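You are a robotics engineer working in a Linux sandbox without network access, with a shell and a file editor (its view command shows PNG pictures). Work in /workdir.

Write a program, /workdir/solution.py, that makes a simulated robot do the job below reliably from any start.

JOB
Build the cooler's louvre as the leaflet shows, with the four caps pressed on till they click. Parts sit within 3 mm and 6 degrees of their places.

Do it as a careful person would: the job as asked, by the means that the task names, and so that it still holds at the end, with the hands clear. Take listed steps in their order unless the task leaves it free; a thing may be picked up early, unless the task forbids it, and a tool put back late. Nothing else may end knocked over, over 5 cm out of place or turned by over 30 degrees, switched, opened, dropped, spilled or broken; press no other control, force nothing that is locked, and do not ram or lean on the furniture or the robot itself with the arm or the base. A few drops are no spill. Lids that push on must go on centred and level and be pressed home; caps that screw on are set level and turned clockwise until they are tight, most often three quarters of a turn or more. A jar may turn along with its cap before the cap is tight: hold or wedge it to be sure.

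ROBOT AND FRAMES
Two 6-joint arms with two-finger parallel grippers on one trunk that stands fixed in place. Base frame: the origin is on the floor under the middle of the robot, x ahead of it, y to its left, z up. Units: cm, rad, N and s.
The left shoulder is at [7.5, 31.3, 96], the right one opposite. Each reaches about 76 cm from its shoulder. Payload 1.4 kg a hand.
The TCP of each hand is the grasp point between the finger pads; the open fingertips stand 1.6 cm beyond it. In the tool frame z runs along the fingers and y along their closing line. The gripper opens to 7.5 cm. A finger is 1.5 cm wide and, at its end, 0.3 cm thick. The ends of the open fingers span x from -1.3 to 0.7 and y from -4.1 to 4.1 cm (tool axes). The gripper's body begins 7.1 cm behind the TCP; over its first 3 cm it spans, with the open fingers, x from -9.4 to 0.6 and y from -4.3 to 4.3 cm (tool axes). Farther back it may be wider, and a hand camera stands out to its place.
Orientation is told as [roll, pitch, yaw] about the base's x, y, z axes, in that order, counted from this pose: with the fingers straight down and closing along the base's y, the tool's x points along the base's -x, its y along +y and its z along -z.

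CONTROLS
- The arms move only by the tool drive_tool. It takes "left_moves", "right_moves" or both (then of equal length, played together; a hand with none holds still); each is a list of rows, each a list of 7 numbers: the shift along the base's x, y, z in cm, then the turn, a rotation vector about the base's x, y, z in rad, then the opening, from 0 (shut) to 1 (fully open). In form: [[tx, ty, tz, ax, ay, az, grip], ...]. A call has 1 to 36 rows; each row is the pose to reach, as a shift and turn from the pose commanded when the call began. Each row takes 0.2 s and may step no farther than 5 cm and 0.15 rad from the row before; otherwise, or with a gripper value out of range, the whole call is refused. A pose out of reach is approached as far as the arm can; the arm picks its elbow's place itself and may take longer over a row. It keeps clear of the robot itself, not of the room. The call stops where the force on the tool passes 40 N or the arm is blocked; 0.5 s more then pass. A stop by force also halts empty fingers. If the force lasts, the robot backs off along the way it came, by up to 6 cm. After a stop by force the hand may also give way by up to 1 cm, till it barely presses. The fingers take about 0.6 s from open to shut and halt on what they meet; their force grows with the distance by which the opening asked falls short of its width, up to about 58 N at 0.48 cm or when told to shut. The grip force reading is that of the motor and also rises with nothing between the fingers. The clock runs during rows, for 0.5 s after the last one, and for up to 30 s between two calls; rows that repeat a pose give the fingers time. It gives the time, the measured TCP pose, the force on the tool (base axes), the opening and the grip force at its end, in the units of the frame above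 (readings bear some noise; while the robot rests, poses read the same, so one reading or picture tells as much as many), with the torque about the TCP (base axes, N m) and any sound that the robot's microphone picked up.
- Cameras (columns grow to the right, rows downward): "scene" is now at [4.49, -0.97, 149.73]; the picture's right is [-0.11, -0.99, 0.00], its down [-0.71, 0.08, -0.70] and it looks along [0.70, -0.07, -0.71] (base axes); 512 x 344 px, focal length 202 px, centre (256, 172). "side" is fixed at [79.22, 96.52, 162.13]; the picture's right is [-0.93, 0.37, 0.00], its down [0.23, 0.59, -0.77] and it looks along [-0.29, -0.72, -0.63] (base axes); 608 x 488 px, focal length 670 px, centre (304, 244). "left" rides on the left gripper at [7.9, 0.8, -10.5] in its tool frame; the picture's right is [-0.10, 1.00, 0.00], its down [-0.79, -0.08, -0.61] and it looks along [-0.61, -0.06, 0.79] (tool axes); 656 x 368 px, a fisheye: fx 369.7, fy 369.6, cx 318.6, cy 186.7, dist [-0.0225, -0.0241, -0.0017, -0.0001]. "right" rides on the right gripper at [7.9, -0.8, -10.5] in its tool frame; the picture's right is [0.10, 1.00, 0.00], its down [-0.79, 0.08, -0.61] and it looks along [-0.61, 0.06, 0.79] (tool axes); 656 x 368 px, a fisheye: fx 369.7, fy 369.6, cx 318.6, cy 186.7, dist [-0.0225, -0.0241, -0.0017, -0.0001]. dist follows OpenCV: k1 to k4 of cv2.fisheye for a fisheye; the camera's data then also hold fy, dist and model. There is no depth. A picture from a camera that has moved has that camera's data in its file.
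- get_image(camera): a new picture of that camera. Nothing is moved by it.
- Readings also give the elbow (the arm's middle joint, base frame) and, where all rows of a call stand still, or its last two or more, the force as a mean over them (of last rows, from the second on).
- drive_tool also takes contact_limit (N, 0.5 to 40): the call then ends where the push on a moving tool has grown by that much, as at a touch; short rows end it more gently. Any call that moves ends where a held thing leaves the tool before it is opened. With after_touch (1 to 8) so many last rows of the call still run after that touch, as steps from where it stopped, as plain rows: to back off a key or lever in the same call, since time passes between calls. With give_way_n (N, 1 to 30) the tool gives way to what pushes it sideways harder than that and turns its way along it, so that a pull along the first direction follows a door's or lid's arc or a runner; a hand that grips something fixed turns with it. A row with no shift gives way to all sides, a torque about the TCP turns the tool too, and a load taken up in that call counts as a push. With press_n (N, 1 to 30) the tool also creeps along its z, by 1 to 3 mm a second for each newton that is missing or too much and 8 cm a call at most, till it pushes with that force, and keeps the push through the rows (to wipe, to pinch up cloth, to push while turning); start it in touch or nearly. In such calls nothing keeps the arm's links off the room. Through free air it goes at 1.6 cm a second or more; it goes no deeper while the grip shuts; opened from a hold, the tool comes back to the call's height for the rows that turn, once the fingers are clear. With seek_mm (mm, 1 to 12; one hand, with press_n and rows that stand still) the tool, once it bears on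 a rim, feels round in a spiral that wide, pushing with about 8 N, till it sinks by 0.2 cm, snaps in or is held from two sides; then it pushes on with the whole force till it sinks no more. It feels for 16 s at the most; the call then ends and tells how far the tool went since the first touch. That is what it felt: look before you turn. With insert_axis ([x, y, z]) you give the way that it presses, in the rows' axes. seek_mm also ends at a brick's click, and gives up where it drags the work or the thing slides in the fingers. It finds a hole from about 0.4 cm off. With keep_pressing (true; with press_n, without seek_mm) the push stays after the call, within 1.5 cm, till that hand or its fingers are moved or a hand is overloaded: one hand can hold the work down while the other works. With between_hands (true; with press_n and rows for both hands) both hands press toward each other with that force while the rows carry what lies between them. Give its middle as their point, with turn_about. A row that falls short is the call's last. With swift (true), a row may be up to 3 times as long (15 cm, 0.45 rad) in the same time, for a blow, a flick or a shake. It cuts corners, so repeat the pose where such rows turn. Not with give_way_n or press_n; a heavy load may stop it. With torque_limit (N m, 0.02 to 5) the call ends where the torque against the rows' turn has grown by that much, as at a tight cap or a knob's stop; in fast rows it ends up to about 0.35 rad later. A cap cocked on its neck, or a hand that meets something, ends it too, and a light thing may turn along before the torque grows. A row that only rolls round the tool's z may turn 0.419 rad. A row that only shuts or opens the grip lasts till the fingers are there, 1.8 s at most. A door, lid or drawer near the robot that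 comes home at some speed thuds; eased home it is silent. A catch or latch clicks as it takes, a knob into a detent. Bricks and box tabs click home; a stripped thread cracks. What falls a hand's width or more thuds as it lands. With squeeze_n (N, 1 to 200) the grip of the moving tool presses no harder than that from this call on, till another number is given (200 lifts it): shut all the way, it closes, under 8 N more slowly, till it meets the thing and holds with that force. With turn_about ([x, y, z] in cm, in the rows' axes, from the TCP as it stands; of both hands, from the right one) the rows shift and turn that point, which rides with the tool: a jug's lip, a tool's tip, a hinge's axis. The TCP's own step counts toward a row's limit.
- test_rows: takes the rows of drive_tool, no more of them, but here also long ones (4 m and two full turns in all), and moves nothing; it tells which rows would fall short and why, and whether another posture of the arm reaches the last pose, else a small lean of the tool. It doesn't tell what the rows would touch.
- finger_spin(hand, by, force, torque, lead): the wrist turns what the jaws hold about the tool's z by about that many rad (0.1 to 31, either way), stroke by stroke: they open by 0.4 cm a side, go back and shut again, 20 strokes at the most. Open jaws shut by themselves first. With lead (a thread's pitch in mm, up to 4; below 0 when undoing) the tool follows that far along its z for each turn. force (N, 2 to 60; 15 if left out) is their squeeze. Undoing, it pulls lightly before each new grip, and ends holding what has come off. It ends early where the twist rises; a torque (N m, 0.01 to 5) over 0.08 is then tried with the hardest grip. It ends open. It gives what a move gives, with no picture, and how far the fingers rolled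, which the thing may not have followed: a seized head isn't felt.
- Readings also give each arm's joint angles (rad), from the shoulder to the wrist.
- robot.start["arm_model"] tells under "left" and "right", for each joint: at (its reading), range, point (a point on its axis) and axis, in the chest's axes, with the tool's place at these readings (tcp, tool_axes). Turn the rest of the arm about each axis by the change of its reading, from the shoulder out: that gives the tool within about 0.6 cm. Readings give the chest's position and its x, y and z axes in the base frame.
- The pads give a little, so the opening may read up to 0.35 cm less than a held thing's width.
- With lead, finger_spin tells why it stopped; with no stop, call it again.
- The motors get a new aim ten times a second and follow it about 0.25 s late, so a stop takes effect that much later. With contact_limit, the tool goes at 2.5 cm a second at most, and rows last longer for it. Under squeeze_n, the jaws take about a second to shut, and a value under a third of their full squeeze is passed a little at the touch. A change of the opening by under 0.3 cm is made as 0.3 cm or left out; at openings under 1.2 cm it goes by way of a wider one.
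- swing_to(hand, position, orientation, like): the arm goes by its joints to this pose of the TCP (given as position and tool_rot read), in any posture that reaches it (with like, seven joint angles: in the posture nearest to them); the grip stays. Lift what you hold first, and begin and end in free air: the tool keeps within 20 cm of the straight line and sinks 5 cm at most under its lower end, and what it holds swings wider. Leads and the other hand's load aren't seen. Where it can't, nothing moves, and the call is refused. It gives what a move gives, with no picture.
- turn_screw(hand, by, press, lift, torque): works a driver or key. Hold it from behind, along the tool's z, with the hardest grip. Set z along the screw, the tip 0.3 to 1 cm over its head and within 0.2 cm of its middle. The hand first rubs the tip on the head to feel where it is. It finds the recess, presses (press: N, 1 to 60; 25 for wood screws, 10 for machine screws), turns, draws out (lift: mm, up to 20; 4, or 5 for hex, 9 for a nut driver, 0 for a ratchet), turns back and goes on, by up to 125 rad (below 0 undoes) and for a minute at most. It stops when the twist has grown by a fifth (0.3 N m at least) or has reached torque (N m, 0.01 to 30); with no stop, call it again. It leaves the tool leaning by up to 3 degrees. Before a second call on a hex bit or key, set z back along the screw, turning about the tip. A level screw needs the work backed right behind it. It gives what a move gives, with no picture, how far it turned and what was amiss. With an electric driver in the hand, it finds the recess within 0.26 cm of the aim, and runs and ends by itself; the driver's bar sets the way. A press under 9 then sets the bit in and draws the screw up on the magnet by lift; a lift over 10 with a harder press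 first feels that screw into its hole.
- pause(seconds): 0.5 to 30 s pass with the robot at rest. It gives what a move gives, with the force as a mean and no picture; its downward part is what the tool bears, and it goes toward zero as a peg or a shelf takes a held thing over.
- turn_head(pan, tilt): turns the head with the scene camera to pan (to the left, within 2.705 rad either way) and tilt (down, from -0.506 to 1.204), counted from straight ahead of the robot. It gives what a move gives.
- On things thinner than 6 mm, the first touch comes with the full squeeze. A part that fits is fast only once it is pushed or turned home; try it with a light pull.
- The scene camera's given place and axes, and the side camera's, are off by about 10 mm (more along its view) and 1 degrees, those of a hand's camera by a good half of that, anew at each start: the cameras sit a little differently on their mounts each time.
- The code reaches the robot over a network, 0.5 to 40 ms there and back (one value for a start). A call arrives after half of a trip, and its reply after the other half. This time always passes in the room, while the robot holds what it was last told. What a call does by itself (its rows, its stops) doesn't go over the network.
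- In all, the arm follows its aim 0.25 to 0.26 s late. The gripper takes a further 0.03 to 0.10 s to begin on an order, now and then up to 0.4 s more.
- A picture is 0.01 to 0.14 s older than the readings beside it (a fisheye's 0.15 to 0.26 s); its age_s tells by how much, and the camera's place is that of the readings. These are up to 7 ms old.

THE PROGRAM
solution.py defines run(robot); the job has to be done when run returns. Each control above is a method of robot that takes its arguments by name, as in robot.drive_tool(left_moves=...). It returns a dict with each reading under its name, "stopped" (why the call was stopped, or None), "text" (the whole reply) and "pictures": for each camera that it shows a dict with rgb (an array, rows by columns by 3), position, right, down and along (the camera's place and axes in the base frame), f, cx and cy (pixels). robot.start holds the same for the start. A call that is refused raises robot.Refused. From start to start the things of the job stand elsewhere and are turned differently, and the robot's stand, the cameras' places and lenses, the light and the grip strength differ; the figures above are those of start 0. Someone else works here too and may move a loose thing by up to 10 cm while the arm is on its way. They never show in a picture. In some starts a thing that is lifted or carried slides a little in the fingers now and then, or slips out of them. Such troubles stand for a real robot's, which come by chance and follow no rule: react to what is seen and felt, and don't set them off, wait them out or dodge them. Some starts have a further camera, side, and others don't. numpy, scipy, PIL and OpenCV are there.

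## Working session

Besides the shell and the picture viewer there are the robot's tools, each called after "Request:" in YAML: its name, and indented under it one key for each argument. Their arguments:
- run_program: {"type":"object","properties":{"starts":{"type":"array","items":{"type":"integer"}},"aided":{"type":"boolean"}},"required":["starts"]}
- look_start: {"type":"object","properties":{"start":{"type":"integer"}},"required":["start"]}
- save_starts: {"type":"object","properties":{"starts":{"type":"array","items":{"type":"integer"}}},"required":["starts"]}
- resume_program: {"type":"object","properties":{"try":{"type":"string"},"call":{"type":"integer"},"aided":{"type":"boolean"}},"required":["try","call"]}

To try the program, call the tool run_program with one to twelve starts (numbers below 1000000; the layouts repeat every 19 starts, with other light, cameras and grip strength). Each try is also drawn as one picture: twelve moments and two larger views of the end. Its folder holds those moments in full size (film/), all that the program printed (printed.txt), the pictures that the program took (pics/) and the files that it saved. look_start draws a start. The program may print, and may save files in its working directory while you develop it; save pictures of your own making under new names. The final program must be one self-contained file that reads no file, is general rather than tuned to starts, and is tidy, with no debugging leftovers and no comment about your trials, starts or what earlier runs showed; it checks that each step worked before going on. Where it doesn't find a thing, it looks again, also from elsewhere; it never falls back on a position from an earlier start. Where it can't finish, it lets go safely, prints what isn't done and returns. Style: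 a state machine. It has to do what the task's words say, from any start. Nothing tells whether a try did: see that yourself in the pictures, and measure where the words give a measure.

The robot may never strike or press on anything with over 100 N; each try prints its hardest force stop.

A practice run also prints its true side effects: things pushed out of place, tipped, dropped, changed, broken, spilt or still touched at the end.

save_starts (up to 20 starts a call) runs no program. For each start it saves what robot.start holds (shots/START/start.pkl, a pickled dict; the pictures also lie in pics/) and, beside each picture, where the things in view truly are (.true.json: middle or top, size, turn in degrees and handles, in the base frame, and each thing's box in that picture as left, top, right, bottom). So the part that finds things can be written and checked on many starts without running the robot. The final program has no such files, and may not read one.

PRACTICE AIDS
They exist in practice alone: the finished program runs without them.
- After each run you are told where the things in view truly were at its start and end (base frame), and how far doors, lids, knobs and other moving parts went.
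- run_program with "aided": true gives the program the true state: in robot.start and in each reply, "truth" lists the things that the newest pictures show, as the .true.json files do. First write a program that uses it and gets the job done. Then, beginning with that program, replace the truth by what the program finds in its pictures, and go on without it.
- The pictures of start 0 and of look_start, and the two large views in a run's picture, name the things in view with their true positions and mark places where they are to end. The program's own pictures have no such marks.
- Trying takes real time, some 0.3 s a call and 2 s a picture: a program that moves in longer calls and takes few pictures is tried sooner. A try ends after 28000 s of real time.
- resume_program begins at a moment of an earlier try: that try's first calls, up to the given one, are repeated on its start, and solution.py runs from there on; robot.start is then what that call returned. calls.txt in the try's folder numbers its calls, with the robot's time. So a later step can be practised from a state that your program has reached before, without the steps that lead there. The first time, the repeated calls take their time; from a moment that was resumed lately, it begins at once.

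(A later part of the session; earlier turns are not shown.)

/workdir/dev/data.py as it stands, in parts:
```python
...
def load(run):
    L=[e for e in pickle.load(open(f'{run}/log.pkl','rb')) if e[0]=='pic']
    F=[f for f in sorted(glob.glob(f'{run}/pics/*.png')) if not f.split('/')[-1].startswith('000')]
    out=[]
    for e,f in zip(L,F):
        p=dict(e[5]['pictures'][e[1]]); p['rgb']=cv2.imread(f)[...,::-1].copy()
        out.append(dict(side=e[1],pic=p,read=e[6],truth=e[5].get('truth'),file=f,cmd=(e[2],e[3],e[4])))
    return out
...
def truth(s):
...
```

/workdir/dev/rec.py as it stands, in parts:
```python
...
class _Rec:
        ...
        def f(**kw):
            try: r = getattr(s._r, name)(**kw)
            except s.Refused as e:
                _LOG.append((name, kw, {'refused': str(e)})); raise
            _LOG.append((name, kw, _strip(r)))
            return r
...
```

```bash
cd /workdir && cat src/i_find.py dev/x3.py dev/rec.py dev/off.py dev/t11.py dev/core.py dev/data.py
```

```text
# ---------------------------------------------------------------- finding things on the table

CELL = 0.4
MAP_X, MAP_Y = np.arange(22, 88, CELL), np.arange(-80, 76, CELL)
ROUGH = np.array([0.8, 0.8, 0.25, 0.01, 0.01, 0.04])


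def top_view(views, colour, height):
    """The pictures' likeness to a colour, laid on a level plane, and which cells they show."""
    cells = grid(MAP_X, MAP_Y, [height]).reshape(len(MAP_X), len(MAP_Y), 3)
    total, weight = np.zeros((2,) + cells.shape[:2], np.float32)
    for view in views:
        seen = apply(inv(view.camera), cells)
        pixels = view.picture.project(seen)
        shown = (view.free(pixels) & (seen[..., 2] > 1)) * (30 / np.linalg.norm(seen, axis=-1)) ** 3
        total += shown * view.picture.sample(view.picture.likeness(colour), pixels)
        weight += shown
    return total / np.maximum(weight, 1e-6), np.float32(weight > 0.03)


def patches(views, colour, height, half, count, wall=99.0, rim=(1.0, 2.4), step=3 * DEG):
    """The likeliest places and turns of a rectangle (half sizes) that stands out from a rim around it."""
    likeness, shown = top_view(views, colour, height)
    steps = span(np.hypot(*half) + rim[1], CELL)
    yaws, scores = np.arange(0, np.pi, step), []
    for yaw in yaws:
        out = (np.abs(grid(steps, steps) @ turn(EZ * yaw)[:2, :2]) - half).max(1).reshape(len(steps), -1)
        apart = np.maximum(out, -out - wall)
        means = []
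        for mask, slack in ((apart <= 0, 0.5), ((apart > rim[0]) & (apart < rim[1]), 0.05)):
            value, share = (cv2.filter2D(m, -1, np.float32(mask / mask.sum()), borderType=cv2.BORDER_CONSTANT)
                            for m in (likeness * shown, shown))
            means.append(value * (1 + slack) / (share + slack))
        scores.append(means[0] - means[1])
    best, which = np.max(scores, 0), np.argmax(scores, 0)
    peaks = np.argwhere((best == ndimage.maximum_filter(best, 7)) & (best > 0.15))
    peaks = peaks[np.argsort(-best[tuple(peaks.T)])[:count]]
    return [(np.array([MAP_X[i], MAP_Y[j]]), yaws[which[i, j]]) for i, j in peaks]


def best_views(world, views, kind, T, count):
    """The views that show most of a thing there, and largest."""
    def worth(view):
        seen = apply(inv(view.camera) @ T, kind.skin)
        free = view.free(view.picture.project(seen)) & (seen[:, 2] > 1)
        for thing in world.things:
            if thing.kind.shape and thing.kind is not kind and free.any():
                free[free] = ~Sight(view.picture, thing.kind.shape, inv(view.camera) @ thing.T).hides(seen[free])
        return free.mean() ** 2 / np.linalg.norm(seen.mean(0))

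    worths = np.array([worth(view) for view in views])
    return [views[n] for n in np.argsort(-worths)[:count] if worths[n] > 0.3 * worths.max()]


def match(view, kind, members, guess, sigma, tries):
    """Fits a rigid group of things of one kind to a picture; gives the fit and the group's pose."""
    hidden = view.gripper()

    def scene(x):
        T = inv(view.camera) @ guess @ nudge(x)
        return [Sight(view.picture, kind.shape, T @ member) for member in members] + hidden

    fit = Fit(scene, 2 * sigma, home_in(scene, np.zeros(6), sigma, tries), reaches=(8, 6, 5, 4, 3, 2, 2, 1.5))
    return fit, guess @ nudge(fit.x)


def find_frame(world, views):
    """Looks for the frame in one hand's pictures, and sets that arm's model by it."""
    height = world.table if world.frame else TABLE_GUESS
    sigma = np.array([1.2, 1.2, 1.0, 0.04, 0.04, 0.04])
    for place, yaw in patches(views, "grey", height + 2.5, (13.4, 8.6), 6, wall=2.6, rim=(1.2, 3.0)):
        guess = level([*place, height + BOARD], yaw)
        for view in best_views(world, views, FRAME, guess, 2):
            fit, T = match(view, FRAME, [np.eye(4)], guess, sigma, 20000)
            if fit.count[0] < 300 or fit.quality < 0.58:
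                continue
            if world.frame is None:
                world.frame = Thing(FRAME, level(T[:3, 3], wrap(yaw_of(T) + np.pi / 2, np.pi) - np.pi / 2))
                world.things.append(world.frame)
            if T[:3, 0] @ world.frame.T[:3, 0] < 0:
                T = T @ HALF_TURN
            view.hand.model.learn(view.hand.side, view.joints, world.frame.T @ inv(T) @ view.tool, np.zeros((6, 6)))
            return True
    return False


def anchor(world, views):
    """Sets each picture's place by the frame where it shows, else by the arm's model."""
    for view in views:
        view.tool = view.hand.pose_at(view.joints)
        seen = Observation(world, [view], {})
        seen.adopt()
        view.tool = seen.tool(view)


def find_vanes(world, views, slots):
    """The pose of the stand, which holds vanes at those of its slots; None if it is not seen."""
    members = [pose([SLOTS[k], 0, 0]) for k in slots]
    middle, half = SLOTS[slots].mean(), (np.ptp(SLOTS[slots]) / 2 + 1.0, 7.0)
    sigma = np.array([1.4, 0.8, 0.25, 0.01, 0.01, 0.09])
    best, found = 0.42, None
    for place, yaw in patches(views, "white", world.table + 2.5, half, 4, rim=(1.5, 4.0), step=6 * DEG):
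        for extra in (0, 90, 15, -15, 30, -30, 50, -50, 70, -70):
            guess = world.resting(VANE, place, yaw + extra * DEG) @ pose([-middle, 0, 0])
            for view in best_views(world, views, STAND, guess, 1):
                fit, T = match(view, VANE, members, guess, sigma, 6000)
                again = [match(view, VANE, members, T @ pose([s * 2.8, 0, 0]), sigma / 8, 300) for s in SIDES]
                for fit, T in [(fit, T)] + again * int(fit.quality > 0.35):
                    if fit.quality > best and fit.count.sum() > 80 * len(slots):
                        best, found = fit.quality, world.resting(STAND, T[:3, 3], yaw_of(T))
            if best > 0.55:
                return found
    return found


def find_loose(world, views, kind, count, near=None):
    """Up to count things of a kind that stand on the table and are not yet known, the nearest to `near` first."""
    if kind is CAP:
        places = [p for view in views for p in patches([view], "black", world.table + 0.8, (0.7, 0.7), 12, step=4)]
    else:
        middle = world.table + kind.foot + 1.0
        places = patches(views, kind.colour, middle, (kind.hull[-1, 0], 0.9), count + 4)
    found, tried = [], []
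    for place, yaw in places:
        thing = Thing(kind, world.resting(kind, place, yaw))
        if any(np.linalg.norm(place - p) < 0.8 for p in tried) or not plausible(world, thing, found):
            continue
        tried.append(place)
        chosen = best_views(world, views, kind, thing.T, 3 if kind is CAP else 2)
        if not chosen:
            continue
        seen = Observation(world, chosen, {thing: ROUGH}, anchored=False, wide=0.4)
        T = seen.pose(thing)
        thing.T = world.resting(kind, T[:3, 3], yaw_of(T))
        quality, points = seen.seen(thing)
        if quality > 0.45 and points > 25 and seen.colour(thing) > 0.5 and plausible(world, thing, found):
            thing.quality = quality
            found.append(thing)
            if kind is CAP and seen.colour(thing, "wood", 2.2) < 0.35:
                found.pop()
    if near is not None:
        return sorted(found, key=lambda thing: np.linalg.norm(thing.T[:2, 3] - near[:2]))[:count]
    return sorted(found, key=lambda thing: -thing.quality)[:count]


def plausible(world, thing, others):
    """Whether a thing would be within the arms' range and in nothing else."""
    middle = apply(thing.T, thing.kind.hull.mean(0)[None])
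    if min(np.linalg.norm(middle[0, :2] - base[:2]) for base in BASES.values()) > 80:
        return False
    return all(other.kind.distance(apply(inv(other.T), middle))[0] > 0.35
               for other in world.things + others if other.kind is not REST)


def lookout(hand, heading, radius, height, tilt):
    s = -1 if hand.side == "left" else 1
    R = about(2, s * heading * DEG)
    return pose(BASES[hand.side] * [1, 1, 0] + R @ [radius, 0, height], R @ about(1, -tilt * DEG) @ DOWN)
LOOKOUTS=[(-20,42,102,25),(-5,27,99,0),(15,44,102,27),(28,34,103,12),(45,30,99,0),(28,51,94,24),(-40,34,103,12),(-5,50,95,20)]
def run(robot):
    W=World(robot)
    for h in W.hands:
        for L in LOOKOUTS:
            T=lookout(h,*L)
            if not h.settle(T,opening=0.0): print(h.side,L,h.joints_for(T),h.reply['stopped'])
            h.view()
        h.settle(lookout(h,-25,27,99,0))

# ======== development harness
import pickle as _pk, time as _time, traceback as _tb
np.set_printoptions(precision=3, suppress=True, linewidth=200)
_LOG = []
def _strip(r): return {k: (v if k != 'pictures' else {c: {a: b for a, b in p.items() if a != 'rgb'} for c, p in v.items()}) for k, v in r.items()}
class _Rec:
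    def __init__(s, robot):
        s._r, s.start, s.Refused = robot, robot.start, robot.Refused
        _LOG.append(('start', {}, _strip(robot.start)))
    def __getattr__(s, name):
        def f(**kw):
            try: r = getattr(s._r, name)(**kw)
            except s.Refused as e:
                _LOG.append((name, kw, {'refused': str(e)})); raise
            _LOG.append((name, kw, _strip(r)))
            return r
        return f
_run = run
def run(robot):
    try: _run(_Rec(robot))
    except Exception: print(_tb.format_exc()[-900:])
    finally: _pk.dump(_LOG, open('log.pkl', 'wb'))
"""offline stand-ins"""
from core import *
class FakeRobot:
    def __init__(s,start): s.start=start
def survey_world(s):
    st=pickle.load(open(f'/workdir/shots/{s}/start.pkl','rb')); W=World(FakeRobot(st)); H=dict(zip(('left','right'),W.hands)); views=[]
    for d in load(survey(s)):
        h=H[d['side']]; h.take(d['read']); views.append(View(h,d['pic']))
    for h in W.hands: h.take(st)
    return W,views
def show(obs,s=1.5,**k):
    ims=[]
    for v in obs.views:
        ims.append(draw(v.picture,[x.pixels(x.outline(obs.fit.sights,1500)[0]) for x in obs.fit.sights if x.used and x.picture is v.picture],s=s,**k))
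    return ims
def run_world(run,upto=None):
    L=calls(run); W=World(FakeRobot(L[0][2])); H=dict(zip(('left','right'),W.hands)); views=[]
    for name,kw,r in L[1:upto]:
        if name=='drive_tool':
            for side,h in H.items():
                if side+'_moves' in kw: h.take(r)
        if name=='get_image': views.append(View(H[kw['camera']],r['pictures'][kw['camera']]))
    for h in W.hands: h.take(L[0][2])
    return W,views
def ready(s):
    import os
    f=f'/tmp/r{s}.pkl'
    if os.path.exists(f): return pickle.load(open(f,'rb'))
    if s>18: W,V=run_world(f'../runs/009_start{s}'); V=V[:4]+V[8:12]
    else: W,V=survey_world(s)
    for h in W.hands: h.calibrate([h.first_view]+[v for v in V if v.hand is h][:2])
    for h in W.hands:
        vs=[v for v in V if v.hand is h]
        for v in vs: v.tool=h.pose_at(v.joints)
        find_frame(W,vs)
    anchor(W,V); anchor(W,V)
    tr=truth(s%19); t=tr['louvre frame'][0]; G=level([*t['centre'][:2],t['foot_top_z'][0]],t['yaw']*DEG)
    if G[:3,0]@W.frame.T[:3,0]<0: G=G@HALF_TURN
    G=G@inv(W.frame.T)
    for v in V: v.picture._responses={}; v.picture._likeness={}
    for h in W.hands: h.first_view=None; h.robot=None; h.reply=None
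    W.frame.kind=None; pickle.dump((W,V,G,tr),open(f,'wb'))
    return W,V,G,tr
def get(s):
    W,V,G,tr=ready(s); W.frame.kind=FRAME; return W,V,G,tr
from off import *
import time
for a in sys.argv[1:]:
    s=int(a); t0=time.time()
    if s>18: W,V=run_world(f'../runs/009_start{s}'); V=V[:4]+V[8:12]
    else: W,V=survey_world(s)
    for h in W.hands: h.calibrate([h.first_view]+[v for v in V if v.hand is h][:2])
    ok=[]
    for h in W.hands:
        vs=[v for v in V if v.hand is h]
        for v in vs: v.tool=h.pose_at(v.joints)
        ok.append(find_frame(W,vs))
    if not all(ok): print(s,'frame',ok); continue
    anchor(W,V); anchor(W,V); t1=time.time()
    tr=truth(s%19); t=tr['louvre frame'][0]; G=level([*t['centre'][:2],t['foot_top_z'][0]],t['yaw']*DEG)
    if G[:3,0]@W.frame.T[:3,0]<0: G=G@HALF_TURN
    G=G@inv(W.frame.T)
    def err(T,name): return round(float(min(np.linalg.norm((G@T)[:2,3]-x['centre'][:2]) for x in tr[name])),1)
    st=find_vanes(W,V,list(range(8))); t2=time.time(); txt=f'{s} stand '
    if st is not None:
        c=np.mean([x['centre'] for x in tr['vane']],0); txt+=f"{np.linalg.norm((G@st)[:2,3]-c[:2]):.1f} {wrap(yaw_of(G@st)-tr['vane'][0]['yaw']*DEG,np.pi)/DEG:.1f}"
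        W.things+=[Thing(STAND,st)]+[Thing(VANE,st@pose([x,0,0.6])) for x in SLOTS]
    for kind,n,name in((STRIP,2,'keeper strip'),(LINK_BAR,1,'link bar'),(CAP,6,'press cap')):
        f=find_loose(W,V,kind,n); W.things+=f
        txt+=f' | {name[:5]} '+' '.join(f'{err(x.T,name)}/{x.quality:.2f}' for x in f)
    print(txt,np.round([t1-t0,t2-t1,time.time()-t2]),flush=True)
    for v in V: v.picture._responses={}; v.picture._likeness={}
    for h in W.hands: h.first_view=None; h.robot=None; h.reply=None
    pickle.dump((G,[(x.kind.name,G@x.T) for x in W.things]),open(f'/tmp/w{s}.pkl','wb'))
import glob,sys
_src=''.join(open(f).read() for f in sorted(glob.glob('/workdir/src/[a-z]_*.py')))
open('/tmp/all_src.py','w').write(_src)
exec(compile(_src,'/tmp/all_src.py','exec'))
from data import *
from mont import tile
np.set_printoptions(precision=3,suppress=True,linewidth=200)
def campose(p): 
    R=np.array([p['right'],p['down'],p['along']]).T
    u,s,vt=np.linalg.svd(R)
    return pose(p['position'],u@vt)
def toolpose(r,side): return pose(r[side+'_position'],Rotation.from_euler('xyz',r[side+'_tool_rot']).as_matrix()@DOWN)
def draw(pic,sets,s=2,gamma=0.6,box=None):
    im=cv2.resize((255*(pic.rgb[...,::-1]/255)**gamma).astype(np.uint8),None,fx=s,fy=s,interpolation=cv2.INTER_CUBIC)
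    cols=[(0,255,0),(0,0,255),(0,255,255),(255,0,255),(255,255,0),(255,128,0)]
    for k,uv in enumerate(sets):
        for u in uv:
            x,y=np.round((u+0.5)*s-0.5).astype(int)
            if 0<=x<im.shape[1] and 0<=y<im.shape[0]: im[y:y+(s>2)+1,x:x+(s>2)+1]=cols[k%6]
    im=im[::-1,::-1].copy()
    if box: im=im[int(box[1]*s):int(box[3]*s),int(box[0]*s):int(box[2]*s)]
    return im
import pickle,glob,json,cv2,numpy as np
def load(run):
    L=[e for e in pickle.load(open(f'{run}/log.pkl','rb')) if e[0]=='pic']
    F=[f for f in sorted(glob.glob(f'{run}/pics/*.png')) if not f.split('/')[-1].startswith('000')]
    out=[]
    for e,f in zip(L,F):
        p=dict(e[5]['pictures'][e[1]]); p['rgb']=cv2.imread(f)[...,::-1].copy()
        out.append(dict(side=e[1],pic=p,read=e[6],truth=e[5].get('truth'),file=f,cmd=(e[2],e[3],e[4])))
    return out
def survey(s): return glob.glob(f'/workdir/runs/00[56]_start{s}')[0]
def truth(s):
    th={}
    for f in sorted(glob.glob(f'/workdir/shots/{s}/pics/*.true.json')):
        for t in json.load(open(f))['things']: th[(t['name'],tuple(t['centre']))]=t
    for e in pickle.load(open(f'{survey(s)}/log.pkl','rb')):
        for t in e[5].get('truth') or []: th[(t['name'],tuple(t['centre']))]=t
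    names={}
    for (n,c),t in th.items(): names.setdefault(n,[]).append(t)
    return names
def calls(run):
    """[(name, args, reply)], pictures filled in"""
    L=pickle.load(open(f'{run}/log.pkl','rb'))
    F=[f for f in sorted(glob.glob(f'{run}/pics/*.png')) if not f.split('/')[-1].startswith('000')]
    k=0
    for name,kw,r in L:
        for c,p in r.get('pictures',{}).items():
            f=f'{run}/pics/000_{c}.png' if name=='start' else F[k]
            k+=name!='start'
            p['rgb']=cv2.imread(f)[...,::-1].copy(); p['file']=f
    return L
```

View /workdir/start0/pics/000_side.png

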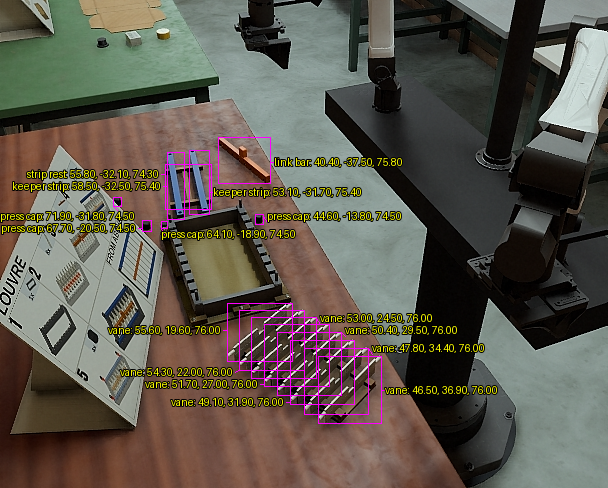

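```bash
cd /workdir && cat dev/t12.py dev/mont.py; ls /tmp/*.pkl | head -60; ls runs/009_start23 runs/009_start23/pics; cat start0/pics/000_side.true.json 2>/dev/null | head -50; ls shots/0/pics; python3 -c "
import json
d=json.load(open('shots/0/pics/000_side.true.json'))
for t in d['things']: print(t)
" | cut -c1-330
```

```text
from off import *
ims=[]
for s in (24,26,29,0,12,18):
    W,V,G,tr=get(s)
    f,sh=top_view(V,'white',W.table+2.5); b,_=top_view(V,'black',W.table+.8); w,_=top_view(V,'wood',W.table)
    ims.append(cv2.resize(np.uint8(np.dstack([f*sh*255,f*sh*200+50*w,b*sh*255]))[::-1,::-1],None,fx=2,fy=2))
    c=np.mean([x['centre'] for x in tr['vane']],0); T=inv(G)@level([*c[:2],c[2]-1.7],tr['vane'][0]['yaw']*DEG)
    q=[]
    for v in best_views(W,V,STAND,T,3):
        fit,_=match(v,VANE,[pose([x,0,0]) for x in SLOTS],T,np.array([.3,.3,.2,.01,.01,.01]),1000); q.append((round(float(fit.quality),2),int(fit.count.sum())))
    print(s,T[:2,3],round(yaw_of(T)/DEG%180),q,[(p.round(),round(y/DEG)) for p,y in patches(V,'white',W.table+2.5,(10.8,7),4,rim=(1.5,4),step=6*DEG)])
tile(ims,'/tmp/m.png',2)
import sys,cv2,numpy as np
def mont(files,out,cols=2,scale=1.0,rot=True,gamma=0.7):
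    ims=[]
    for f in files:
        im=cv2.imread(f)
        im=(255*(im/255.)**gamma).astype(np.uint8)
        if rot and im.shape[0]==368: im=im[::-1,::-1].copy()
        im=cv2.resize(im,None,fx=scale,fy=scale,interpolation=cv2.INTER_CUBIC if scale>1 else cv2.INTER_AREA)
        cv2.putText(im,f.split('/')[-1][:-4],(5,15),0,0.5,(0,255,255),1)
        ims.append(im)
    tile(ims,out,cols)
def tile(ims,out,cols):
    h=max(i.shape[0] for i in ims); w=max(i.shape[1] for i in ims)
    ims=[cv2.copyMakeBorder(i,0,h-i.shape[0],0,w-i.shape[1],0) for i in ims]
    while len(ims)%cols: ims.append(np.zeros_like(ims[0]))
    cv2.imwrite(out,np.vstack([np.hstack(ims[r:r+cols]) for r in range(0,len(ims),cols)]))
if __name__=='__main__':
    mont(sys.argv[3:],'/tmp/m.png',int(sys.argv[1]),float(sys.argv[2]))
/tmp/arm.pkl
/tmp/o.pkl
/tmp/r0.pkl
/tmp/r12.pkl
/tmp/r18.pkl
/tmp/r24.pkl
/tmp/r26.pkl
/tmp/r29.pkl
/tmp/w0.pkl
/tmp/w1.pkl
/tmp/w10.pkl
/tmp/w11.pkl
/tmp/w12.pkl
/tmp/w13.pkl
/tmp/w14.pkl
/tmp/w15.pkl
/tmp/w16.pkl
/tmp/w17.pkl
/tmp/w18.pkl
/tmp/w2.pkl
/tmp/w23.pkl
/tmp/w24.pkl
/tmp/w26.pkl
/tmp/w29.pkl
/tmp/w3.pkl
/tmp/w36.pkl
/tmp/w4.pkl
/tmp/w5.pkl
/tmp/w6.pkl
/tmp/w7.pkl
/tmp/w8.pkl
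/tmp/w9.pkl
runs/009_start23:
calls.txt
film
film.png
log.pkl
pics
printed.txt
solution.py

runs/009_start23/pics:
000_left.json
000_left.png
000_right.json
000_right.png
000_scene.json
000_scene.png
000_side.json
000_side.png
002_left.json
002_left.png
005_left.json
005_left.png
007_left.json
007_left.png
010_left.json
010_left.png
012_left.json
012_left.png
015_left.json
015_left.png
017_left.json
017_left.png
020_left.json
020_left.png
024_right.json
024_right.png
026_right.json
026_right.png
029_right.json
029_right.png
031_right.json
031_right.png
034_right.json
034_right.png
036_right.json
036_right.png
039_right.json
039_right.png
041_right.json
041_right.png
000_left.json
000_left.png
000_left.true.json
000_right.json
000_right.png
000_right.true.json
000_scene.json
000_scene.png
000_scene.true.json
000_side.json
000_side.png
000_side.true.json
{'name': 'vane', 'centre': [46.5, 36.9, 76.0], 'size': [0.5, 16.2, 3.4], 'yaw': -62.0, 'tilt': 0, 'foot_top_z': [74.3, 77.7], 'box': [318, 356, 381, 423]}
{'name': 'vane', 'centre': [47.8, 34.4, 76.0], 'size': [0.5, 16.2, 3.4], 'yaw': -62.0, 'tilt': 0, 'foot_top_z': [74.3, 77.7], 'box': [304, 348, 368, 414]}
{'name': 'vane', 'centre': [49.1, 31.9, 76.0], 'size': [0.5, 16.2, 3.4], 'yaw': -62.0, 'tilt': 0, 'foot_top_z': [74.3, 77.7], 'box': [290, 340, 354, 404]}
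{'name': 'vane', 'centre': [50.4, 29.5, 76.0], 'size': [0.5, 16.2, 3.4], 'yaw': -62.0, 'tilt': 0, 'foot_top_z': [74.3, 77.7], 'box': [277, 332, 341, 395]}
{'name': 'vane', 'centre': [51.7, 27.0, 76.0], 'size': [0.5, 16.2, 3.4], 'yaw': -62.0, 'tilt': 0, 'foot_top_z': [74.3, 77.7], 'box': [264, 324, 329, 386]}
{'name': 'vane', 'centre': [53.0, 24.5, 76.0], 'size': [0.5, 16.2, 3.4], 'yaw': -62.0, 'tilt': 0, 'foot_top_z': [74.3, 77.7], 'box': [251, 317, 316, 378]}
{'name': 'vane', 'centre': [54.3, 22.0, 76.0], 'size': [0.5, 16.2, 3.4], 'yaw': -62.0, 'tilt': 0, 'foot_top_z': [74.3, 77.7], 'box': [239, 310, 304, 370]}
{'name': 'vane', 'centre': [55.6, 19.6, 76.0], 'size': [0.5, 16.2, 3.4], 'yaw': -62.0, 'tilt': 0, 'foot_top_z': [74.3, 77.7], 'box': [227, 303, 292, 361]}
{'name': 'link bar', 'centre': [40.4, -37.5, 75.8], 'size': [21.6, 1.2, 4.2], 'yaw': 104.0, 'tilt': 0, 'foot_top_z': [73.7, 77.9], 'box': [218, 137, 270, 183]}
{'name': 'keeper strip', 'centre': [53.1, -31.7, 75.4], 'size': [26.0, 1.4, 1.0], 'yaw': -98.0, 'tilt': 0, 'foot_top_z': [74.9, 75.9], 'box': [189, 150, 209, 214]}
{'name': 'keeper strip', 'centre': [58.5, -32.5, 75.4], 'size': [26.0, 1.4, 1.0], 'yaw': -98.0, 'tilt': 0, 'foot_top_z': [74.9, 75.9], 'box': [167, 152, 184, 219]}
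{'name': 'press cap', 'centre': [71.9, -31.8, 74.5], 'size': [1.6, 1.6, 1.6], 'yaw': -5.0, 'tilt': 0, 'foot_top_z': [73.7, 75.3], 'box': [113, 197, 121, 206]}
{'name': 'press cap', 'centre': [44.6, -13.8, 74.5], 'size': [1.6, 1.6, 1.6], 'yaw': -159.0, 'tilt': 0, 'foot_top_z': [73.7, 75.3], 'box': [255, 214, 263, 224]}
{'name': 'press cap', 'centre': [67.7, -20.5, 74.5], 'size': [1.6, 1.6, 1.6], 'yaw': 95.0, 'tilt': 0, 'foot_top_z': [73.7, 75.3], 'box': [142, 220, 151, 231]}
{'name': 'press cap', 'centre': [64.1, -18.9, 74.5], 'size': [1.6, 1.6, 1.6], 'yaw': 177.0, 'tilt': 0, 'foot_top_z': [73.7, 75.3], 'box': [161, 221, 167, 228]}
{'name': 'strip rest', 'centre': [55.8, -32.1, 74.3], 'size': [15.0, 9.0, 1.2], 'yaw': -98.0, 'tilt': 0, 'foot_top_z': [73.7, 74.9], 'box': [165, 164, 211, 209]}
```

```bash
cd /workdir/dev && export OMP_NUM_THREADS=1 && time python3 t12.py; python3 -c "
import json,glob
from data import *
for s in range(19):
    tr=truth(s)
    v=np.array([x['centre'] for x in tr['vane']]); f=tr['louvre frame'][0]
    print(s,'F',f['centre'][:2],f['yaw'],'V',v.mean(0)[:2].round(),tr['vane'][0]['yaw'],'L',[(x['centre'][:2],x['yaw']) for x in tr['link bar']][0],'S',[(np.round(x['centre'][:2]).tolist()) for x in tr['keeper strip']],tr['keeper strip'][0]['yaw'],'C',[np.round(x['centre'][:2]).astype(int).tolist() for x in tr['press cap']], [k for k in tr if k not in ('vane','louvre frame','link bar','keeper strip','press cap','strip rest')])
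"
```

```text
24 [34.05  25.283] 132 [(0.75, 1997), (0.62, 2159)] [(array([ 24., -23.]), 120), (array([ 30., -34.]), 120), (array([ 62., -74.]), 138), (array([54., 30.]), 126)]
26 [54.522 29.526] 80 [(0.66, 2420), (0.86, 1401), (0.79, 1446)] [(array([27., 13.]), 84), (array([81., -8.]), 96), (array([80., 16.]), 96), (array([83., 17.]), 6)]
29 [50.769 24.309] 113 [(0.67, 2125), (0.66, 2048), (0.66, 1948)] [(array([ 81., -27.]), 84), (array([38., 69.]), 0), (array([85., -4.]), 84), (array([34., 64.]), 84)]
0 [50.021 27.949] 120 [(0.87, 1975), (0.75, 1437), (0.62, 1772)] [(array([ 26., -69.]), 84), (array([76., -2.]), 78), (array([76., -6.]), 162), (array([80., 23.]), 18)]
12 [54.101 32.611] 90 [(0.66, 2301), (0.66, 1714), (0.83, 1612)] [(array([79.,  6.]), 96), (array([ 79., -16.]), 90), (array([ 82., -20.]), 168), (array([ 26., -21.]), 90)]
18 [49.302 17.676] 80 [(0.89, 1384), (0.62, 2555), (0.7, 1949)] [(array([80.,  5.]), 24), (array([ 79., -21.]), 90), (array([ 25., -34.]), 84), (array([ 25., -44.]), 84)]
0 F [56.3, -2.2] -92.0 V [51. 28.] -62.0 L ([40.4, -37.5], 104.0) S [[53.0, -32.0], [58.0, -32.0]] -98.0 C [[72, -32], [45, -14], [68, -20], [64, -19]] ['vane stand']
1 F [52.5, 11.5] -85.0 V [46. 46.] -88.0 L ([44.0, -16.2], -107.0) S [[57.0, -24.0], [62.0, -23.0]] -76.0 C [[37, -20], [74, -11], [69, -29], [65, 2]] ['vane stand', 'louvre leaflet']
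2 F [56.6, -5.6] -95.0 V [56. 24.] -82.0 L ([44.1, -29.8], -96.0) S [[55.0, -41.0], [60.0, -41.0]] -90.0 C [[74, -24], [52, -22], [49, -31], [70, -19]] ['vane stand']
3 F [55.1, -16.4] -97.0 V [53. 19.] -127.0 L ([40.6, -56.8], 70.0) S [[51.0, -48.0], [56.0, -49.0]] -104.0 C [[46, -36], [40, -13], [36, -44], [64, -39]] ['vane stand']
4 F [53.7, 3.8] -93.0 V [53. 33.] -96.0 L ([38.7, -22.0], 67.0) S [[48.0, -30.0], [53.0, -30.0]] -86.0 C [[67, 0], [55, -13], [38, -9], [63, -30]] ['vane stand']
5 F [46.0, -6.3] -51.0 V [34. 24.] -47.0 L ([58.7, -40.0], -47.0) S [[65.0, -31.0], [69.0, -27.0]] -47.0 C [[60, -48], [53, -40], [40, -27], [75, -25]] ['vane stand']
6 F [56.0, -3.6] -87.0 V [55. 29.] -89.0 L ([43.3, -45.7], -96.0) S [[56.0, -38.0], [62.0, -37.0]] -74.0 C [[78, -33], [45, -24], [68, -53], [77, -22]] ['vane stand']
7 F [57.5, -2.8] -92.0 V [55. 30.] -98.0 L ([41.2, -32.6], -97.0) S [[50.0, -37.0], [55.0, -35.0]] -71.0 C [[69, -36], [61, -52], [78, -43]] ['vane stand']
8 F [52.8, 6.2] -84.0 V [56. 37.] -104.0 L ([44.8, -27.0], 116.0) S [[53.0, -24.0], [58.0, -23.0]] -82.0 C [[68, -27], [41, -14], [72, -20], [66, -12]] ['vane stand']
9 F [53.4, 6.0] -92.0 V [52. 41.] -89.0 L ([40.3, -22.4], -76.0) S [[51.0, -27.0], [56.0, -27.0]] -86.0 C [[42, 7], [66, -38], [66, -24], [40, -38]] ['vane stand']
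10 F [58.1, -7.3] -92.0 V [53. 24.] -66.0 L ([44.5, -33.0], -82.0) S [[63.0, -40.0], [68.0, -41.0]] -99.0 C [[74, -4], [39, -28], [56, -36], [45, -51]] ['vane stand']
11 F [56.1, 1.7] -84.0 V [52. 33.] -84.0 L ([46.2, -25.8], 99.0) S [[56.0, -34.0], [62.0, -34.0]] -85.0 C [[43, 3], [62, -16], [70, -31], [72, -5]] ['vane stand']
12 F [54.3, -1.8] -94.0 V [55. 33.] -93.0 L ([40.3, -37.8], -94.0) S [[47.0, -37.0], [52.0, -39.0]] -105.0 C [[68, -20], [48, -20], [60, -52], [65, -15]] ['vane stand']
13 F [55.2, 4.8] -88.0 V [56. 35.] -85.0 L ([43.2, -38.6], -78.0) S [[52.0, -27.0], [58.0, -27.0]] -93.0 C [[39, 0], [39, -8], [61, -43], [71, 4]] ['vane stand']
14 F [52.9, 2.8] -91.0 V [46. 35.] -76.0 L ([38.4, 9.3], -76.0) S [[51.0, -29.0], [57.0, -29.0]] -89.0 C [[62, -19], [40, -11], [45, -34], [71, -43]] ['vane stand']
15 F [56.2, -1.5] -93.0 V [55. 29.] -82.0 L ([40.4, -26.7], 76.0) S [[46.0, -33.0], [52.0, -34.0]] -92.0 C [[69, -19], [41, -4], [62, -22], [67, -35]] []
16 F [55.5, -4.6] -93.0 V [52. 29.] -113.0 L ([39.0, -29.7], 86.0) S [[53.0, -37.0], [58.0, -37.0]] -82.0 C [[70, -36], [69, -31], [46, -22], [73, -20]] ['vane stand']
17 F [57.2, -0.8] -86.0 V [48. 28.] -93.0 L ([46.5, -39.6], 117.0) S [[58.0, -32.0], [64.0, -34.0]] -106.0 C [[72, -5], [75, -15], [71, -15], [48, -20]] ['vane stand']
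18 F [57.2, -11.9] -93.0 V [49. 18.] -99.0 L ([41.5, -31.7], -105.0) S [[53.0, -44.0], [58.0, -44.0]] -92.0 C [[70, -5], [49, -63], [67, -38], [64, -33]] ['vane stand']
real	0m8.025s
user	0m7.778s
sys	0m0.228s
```

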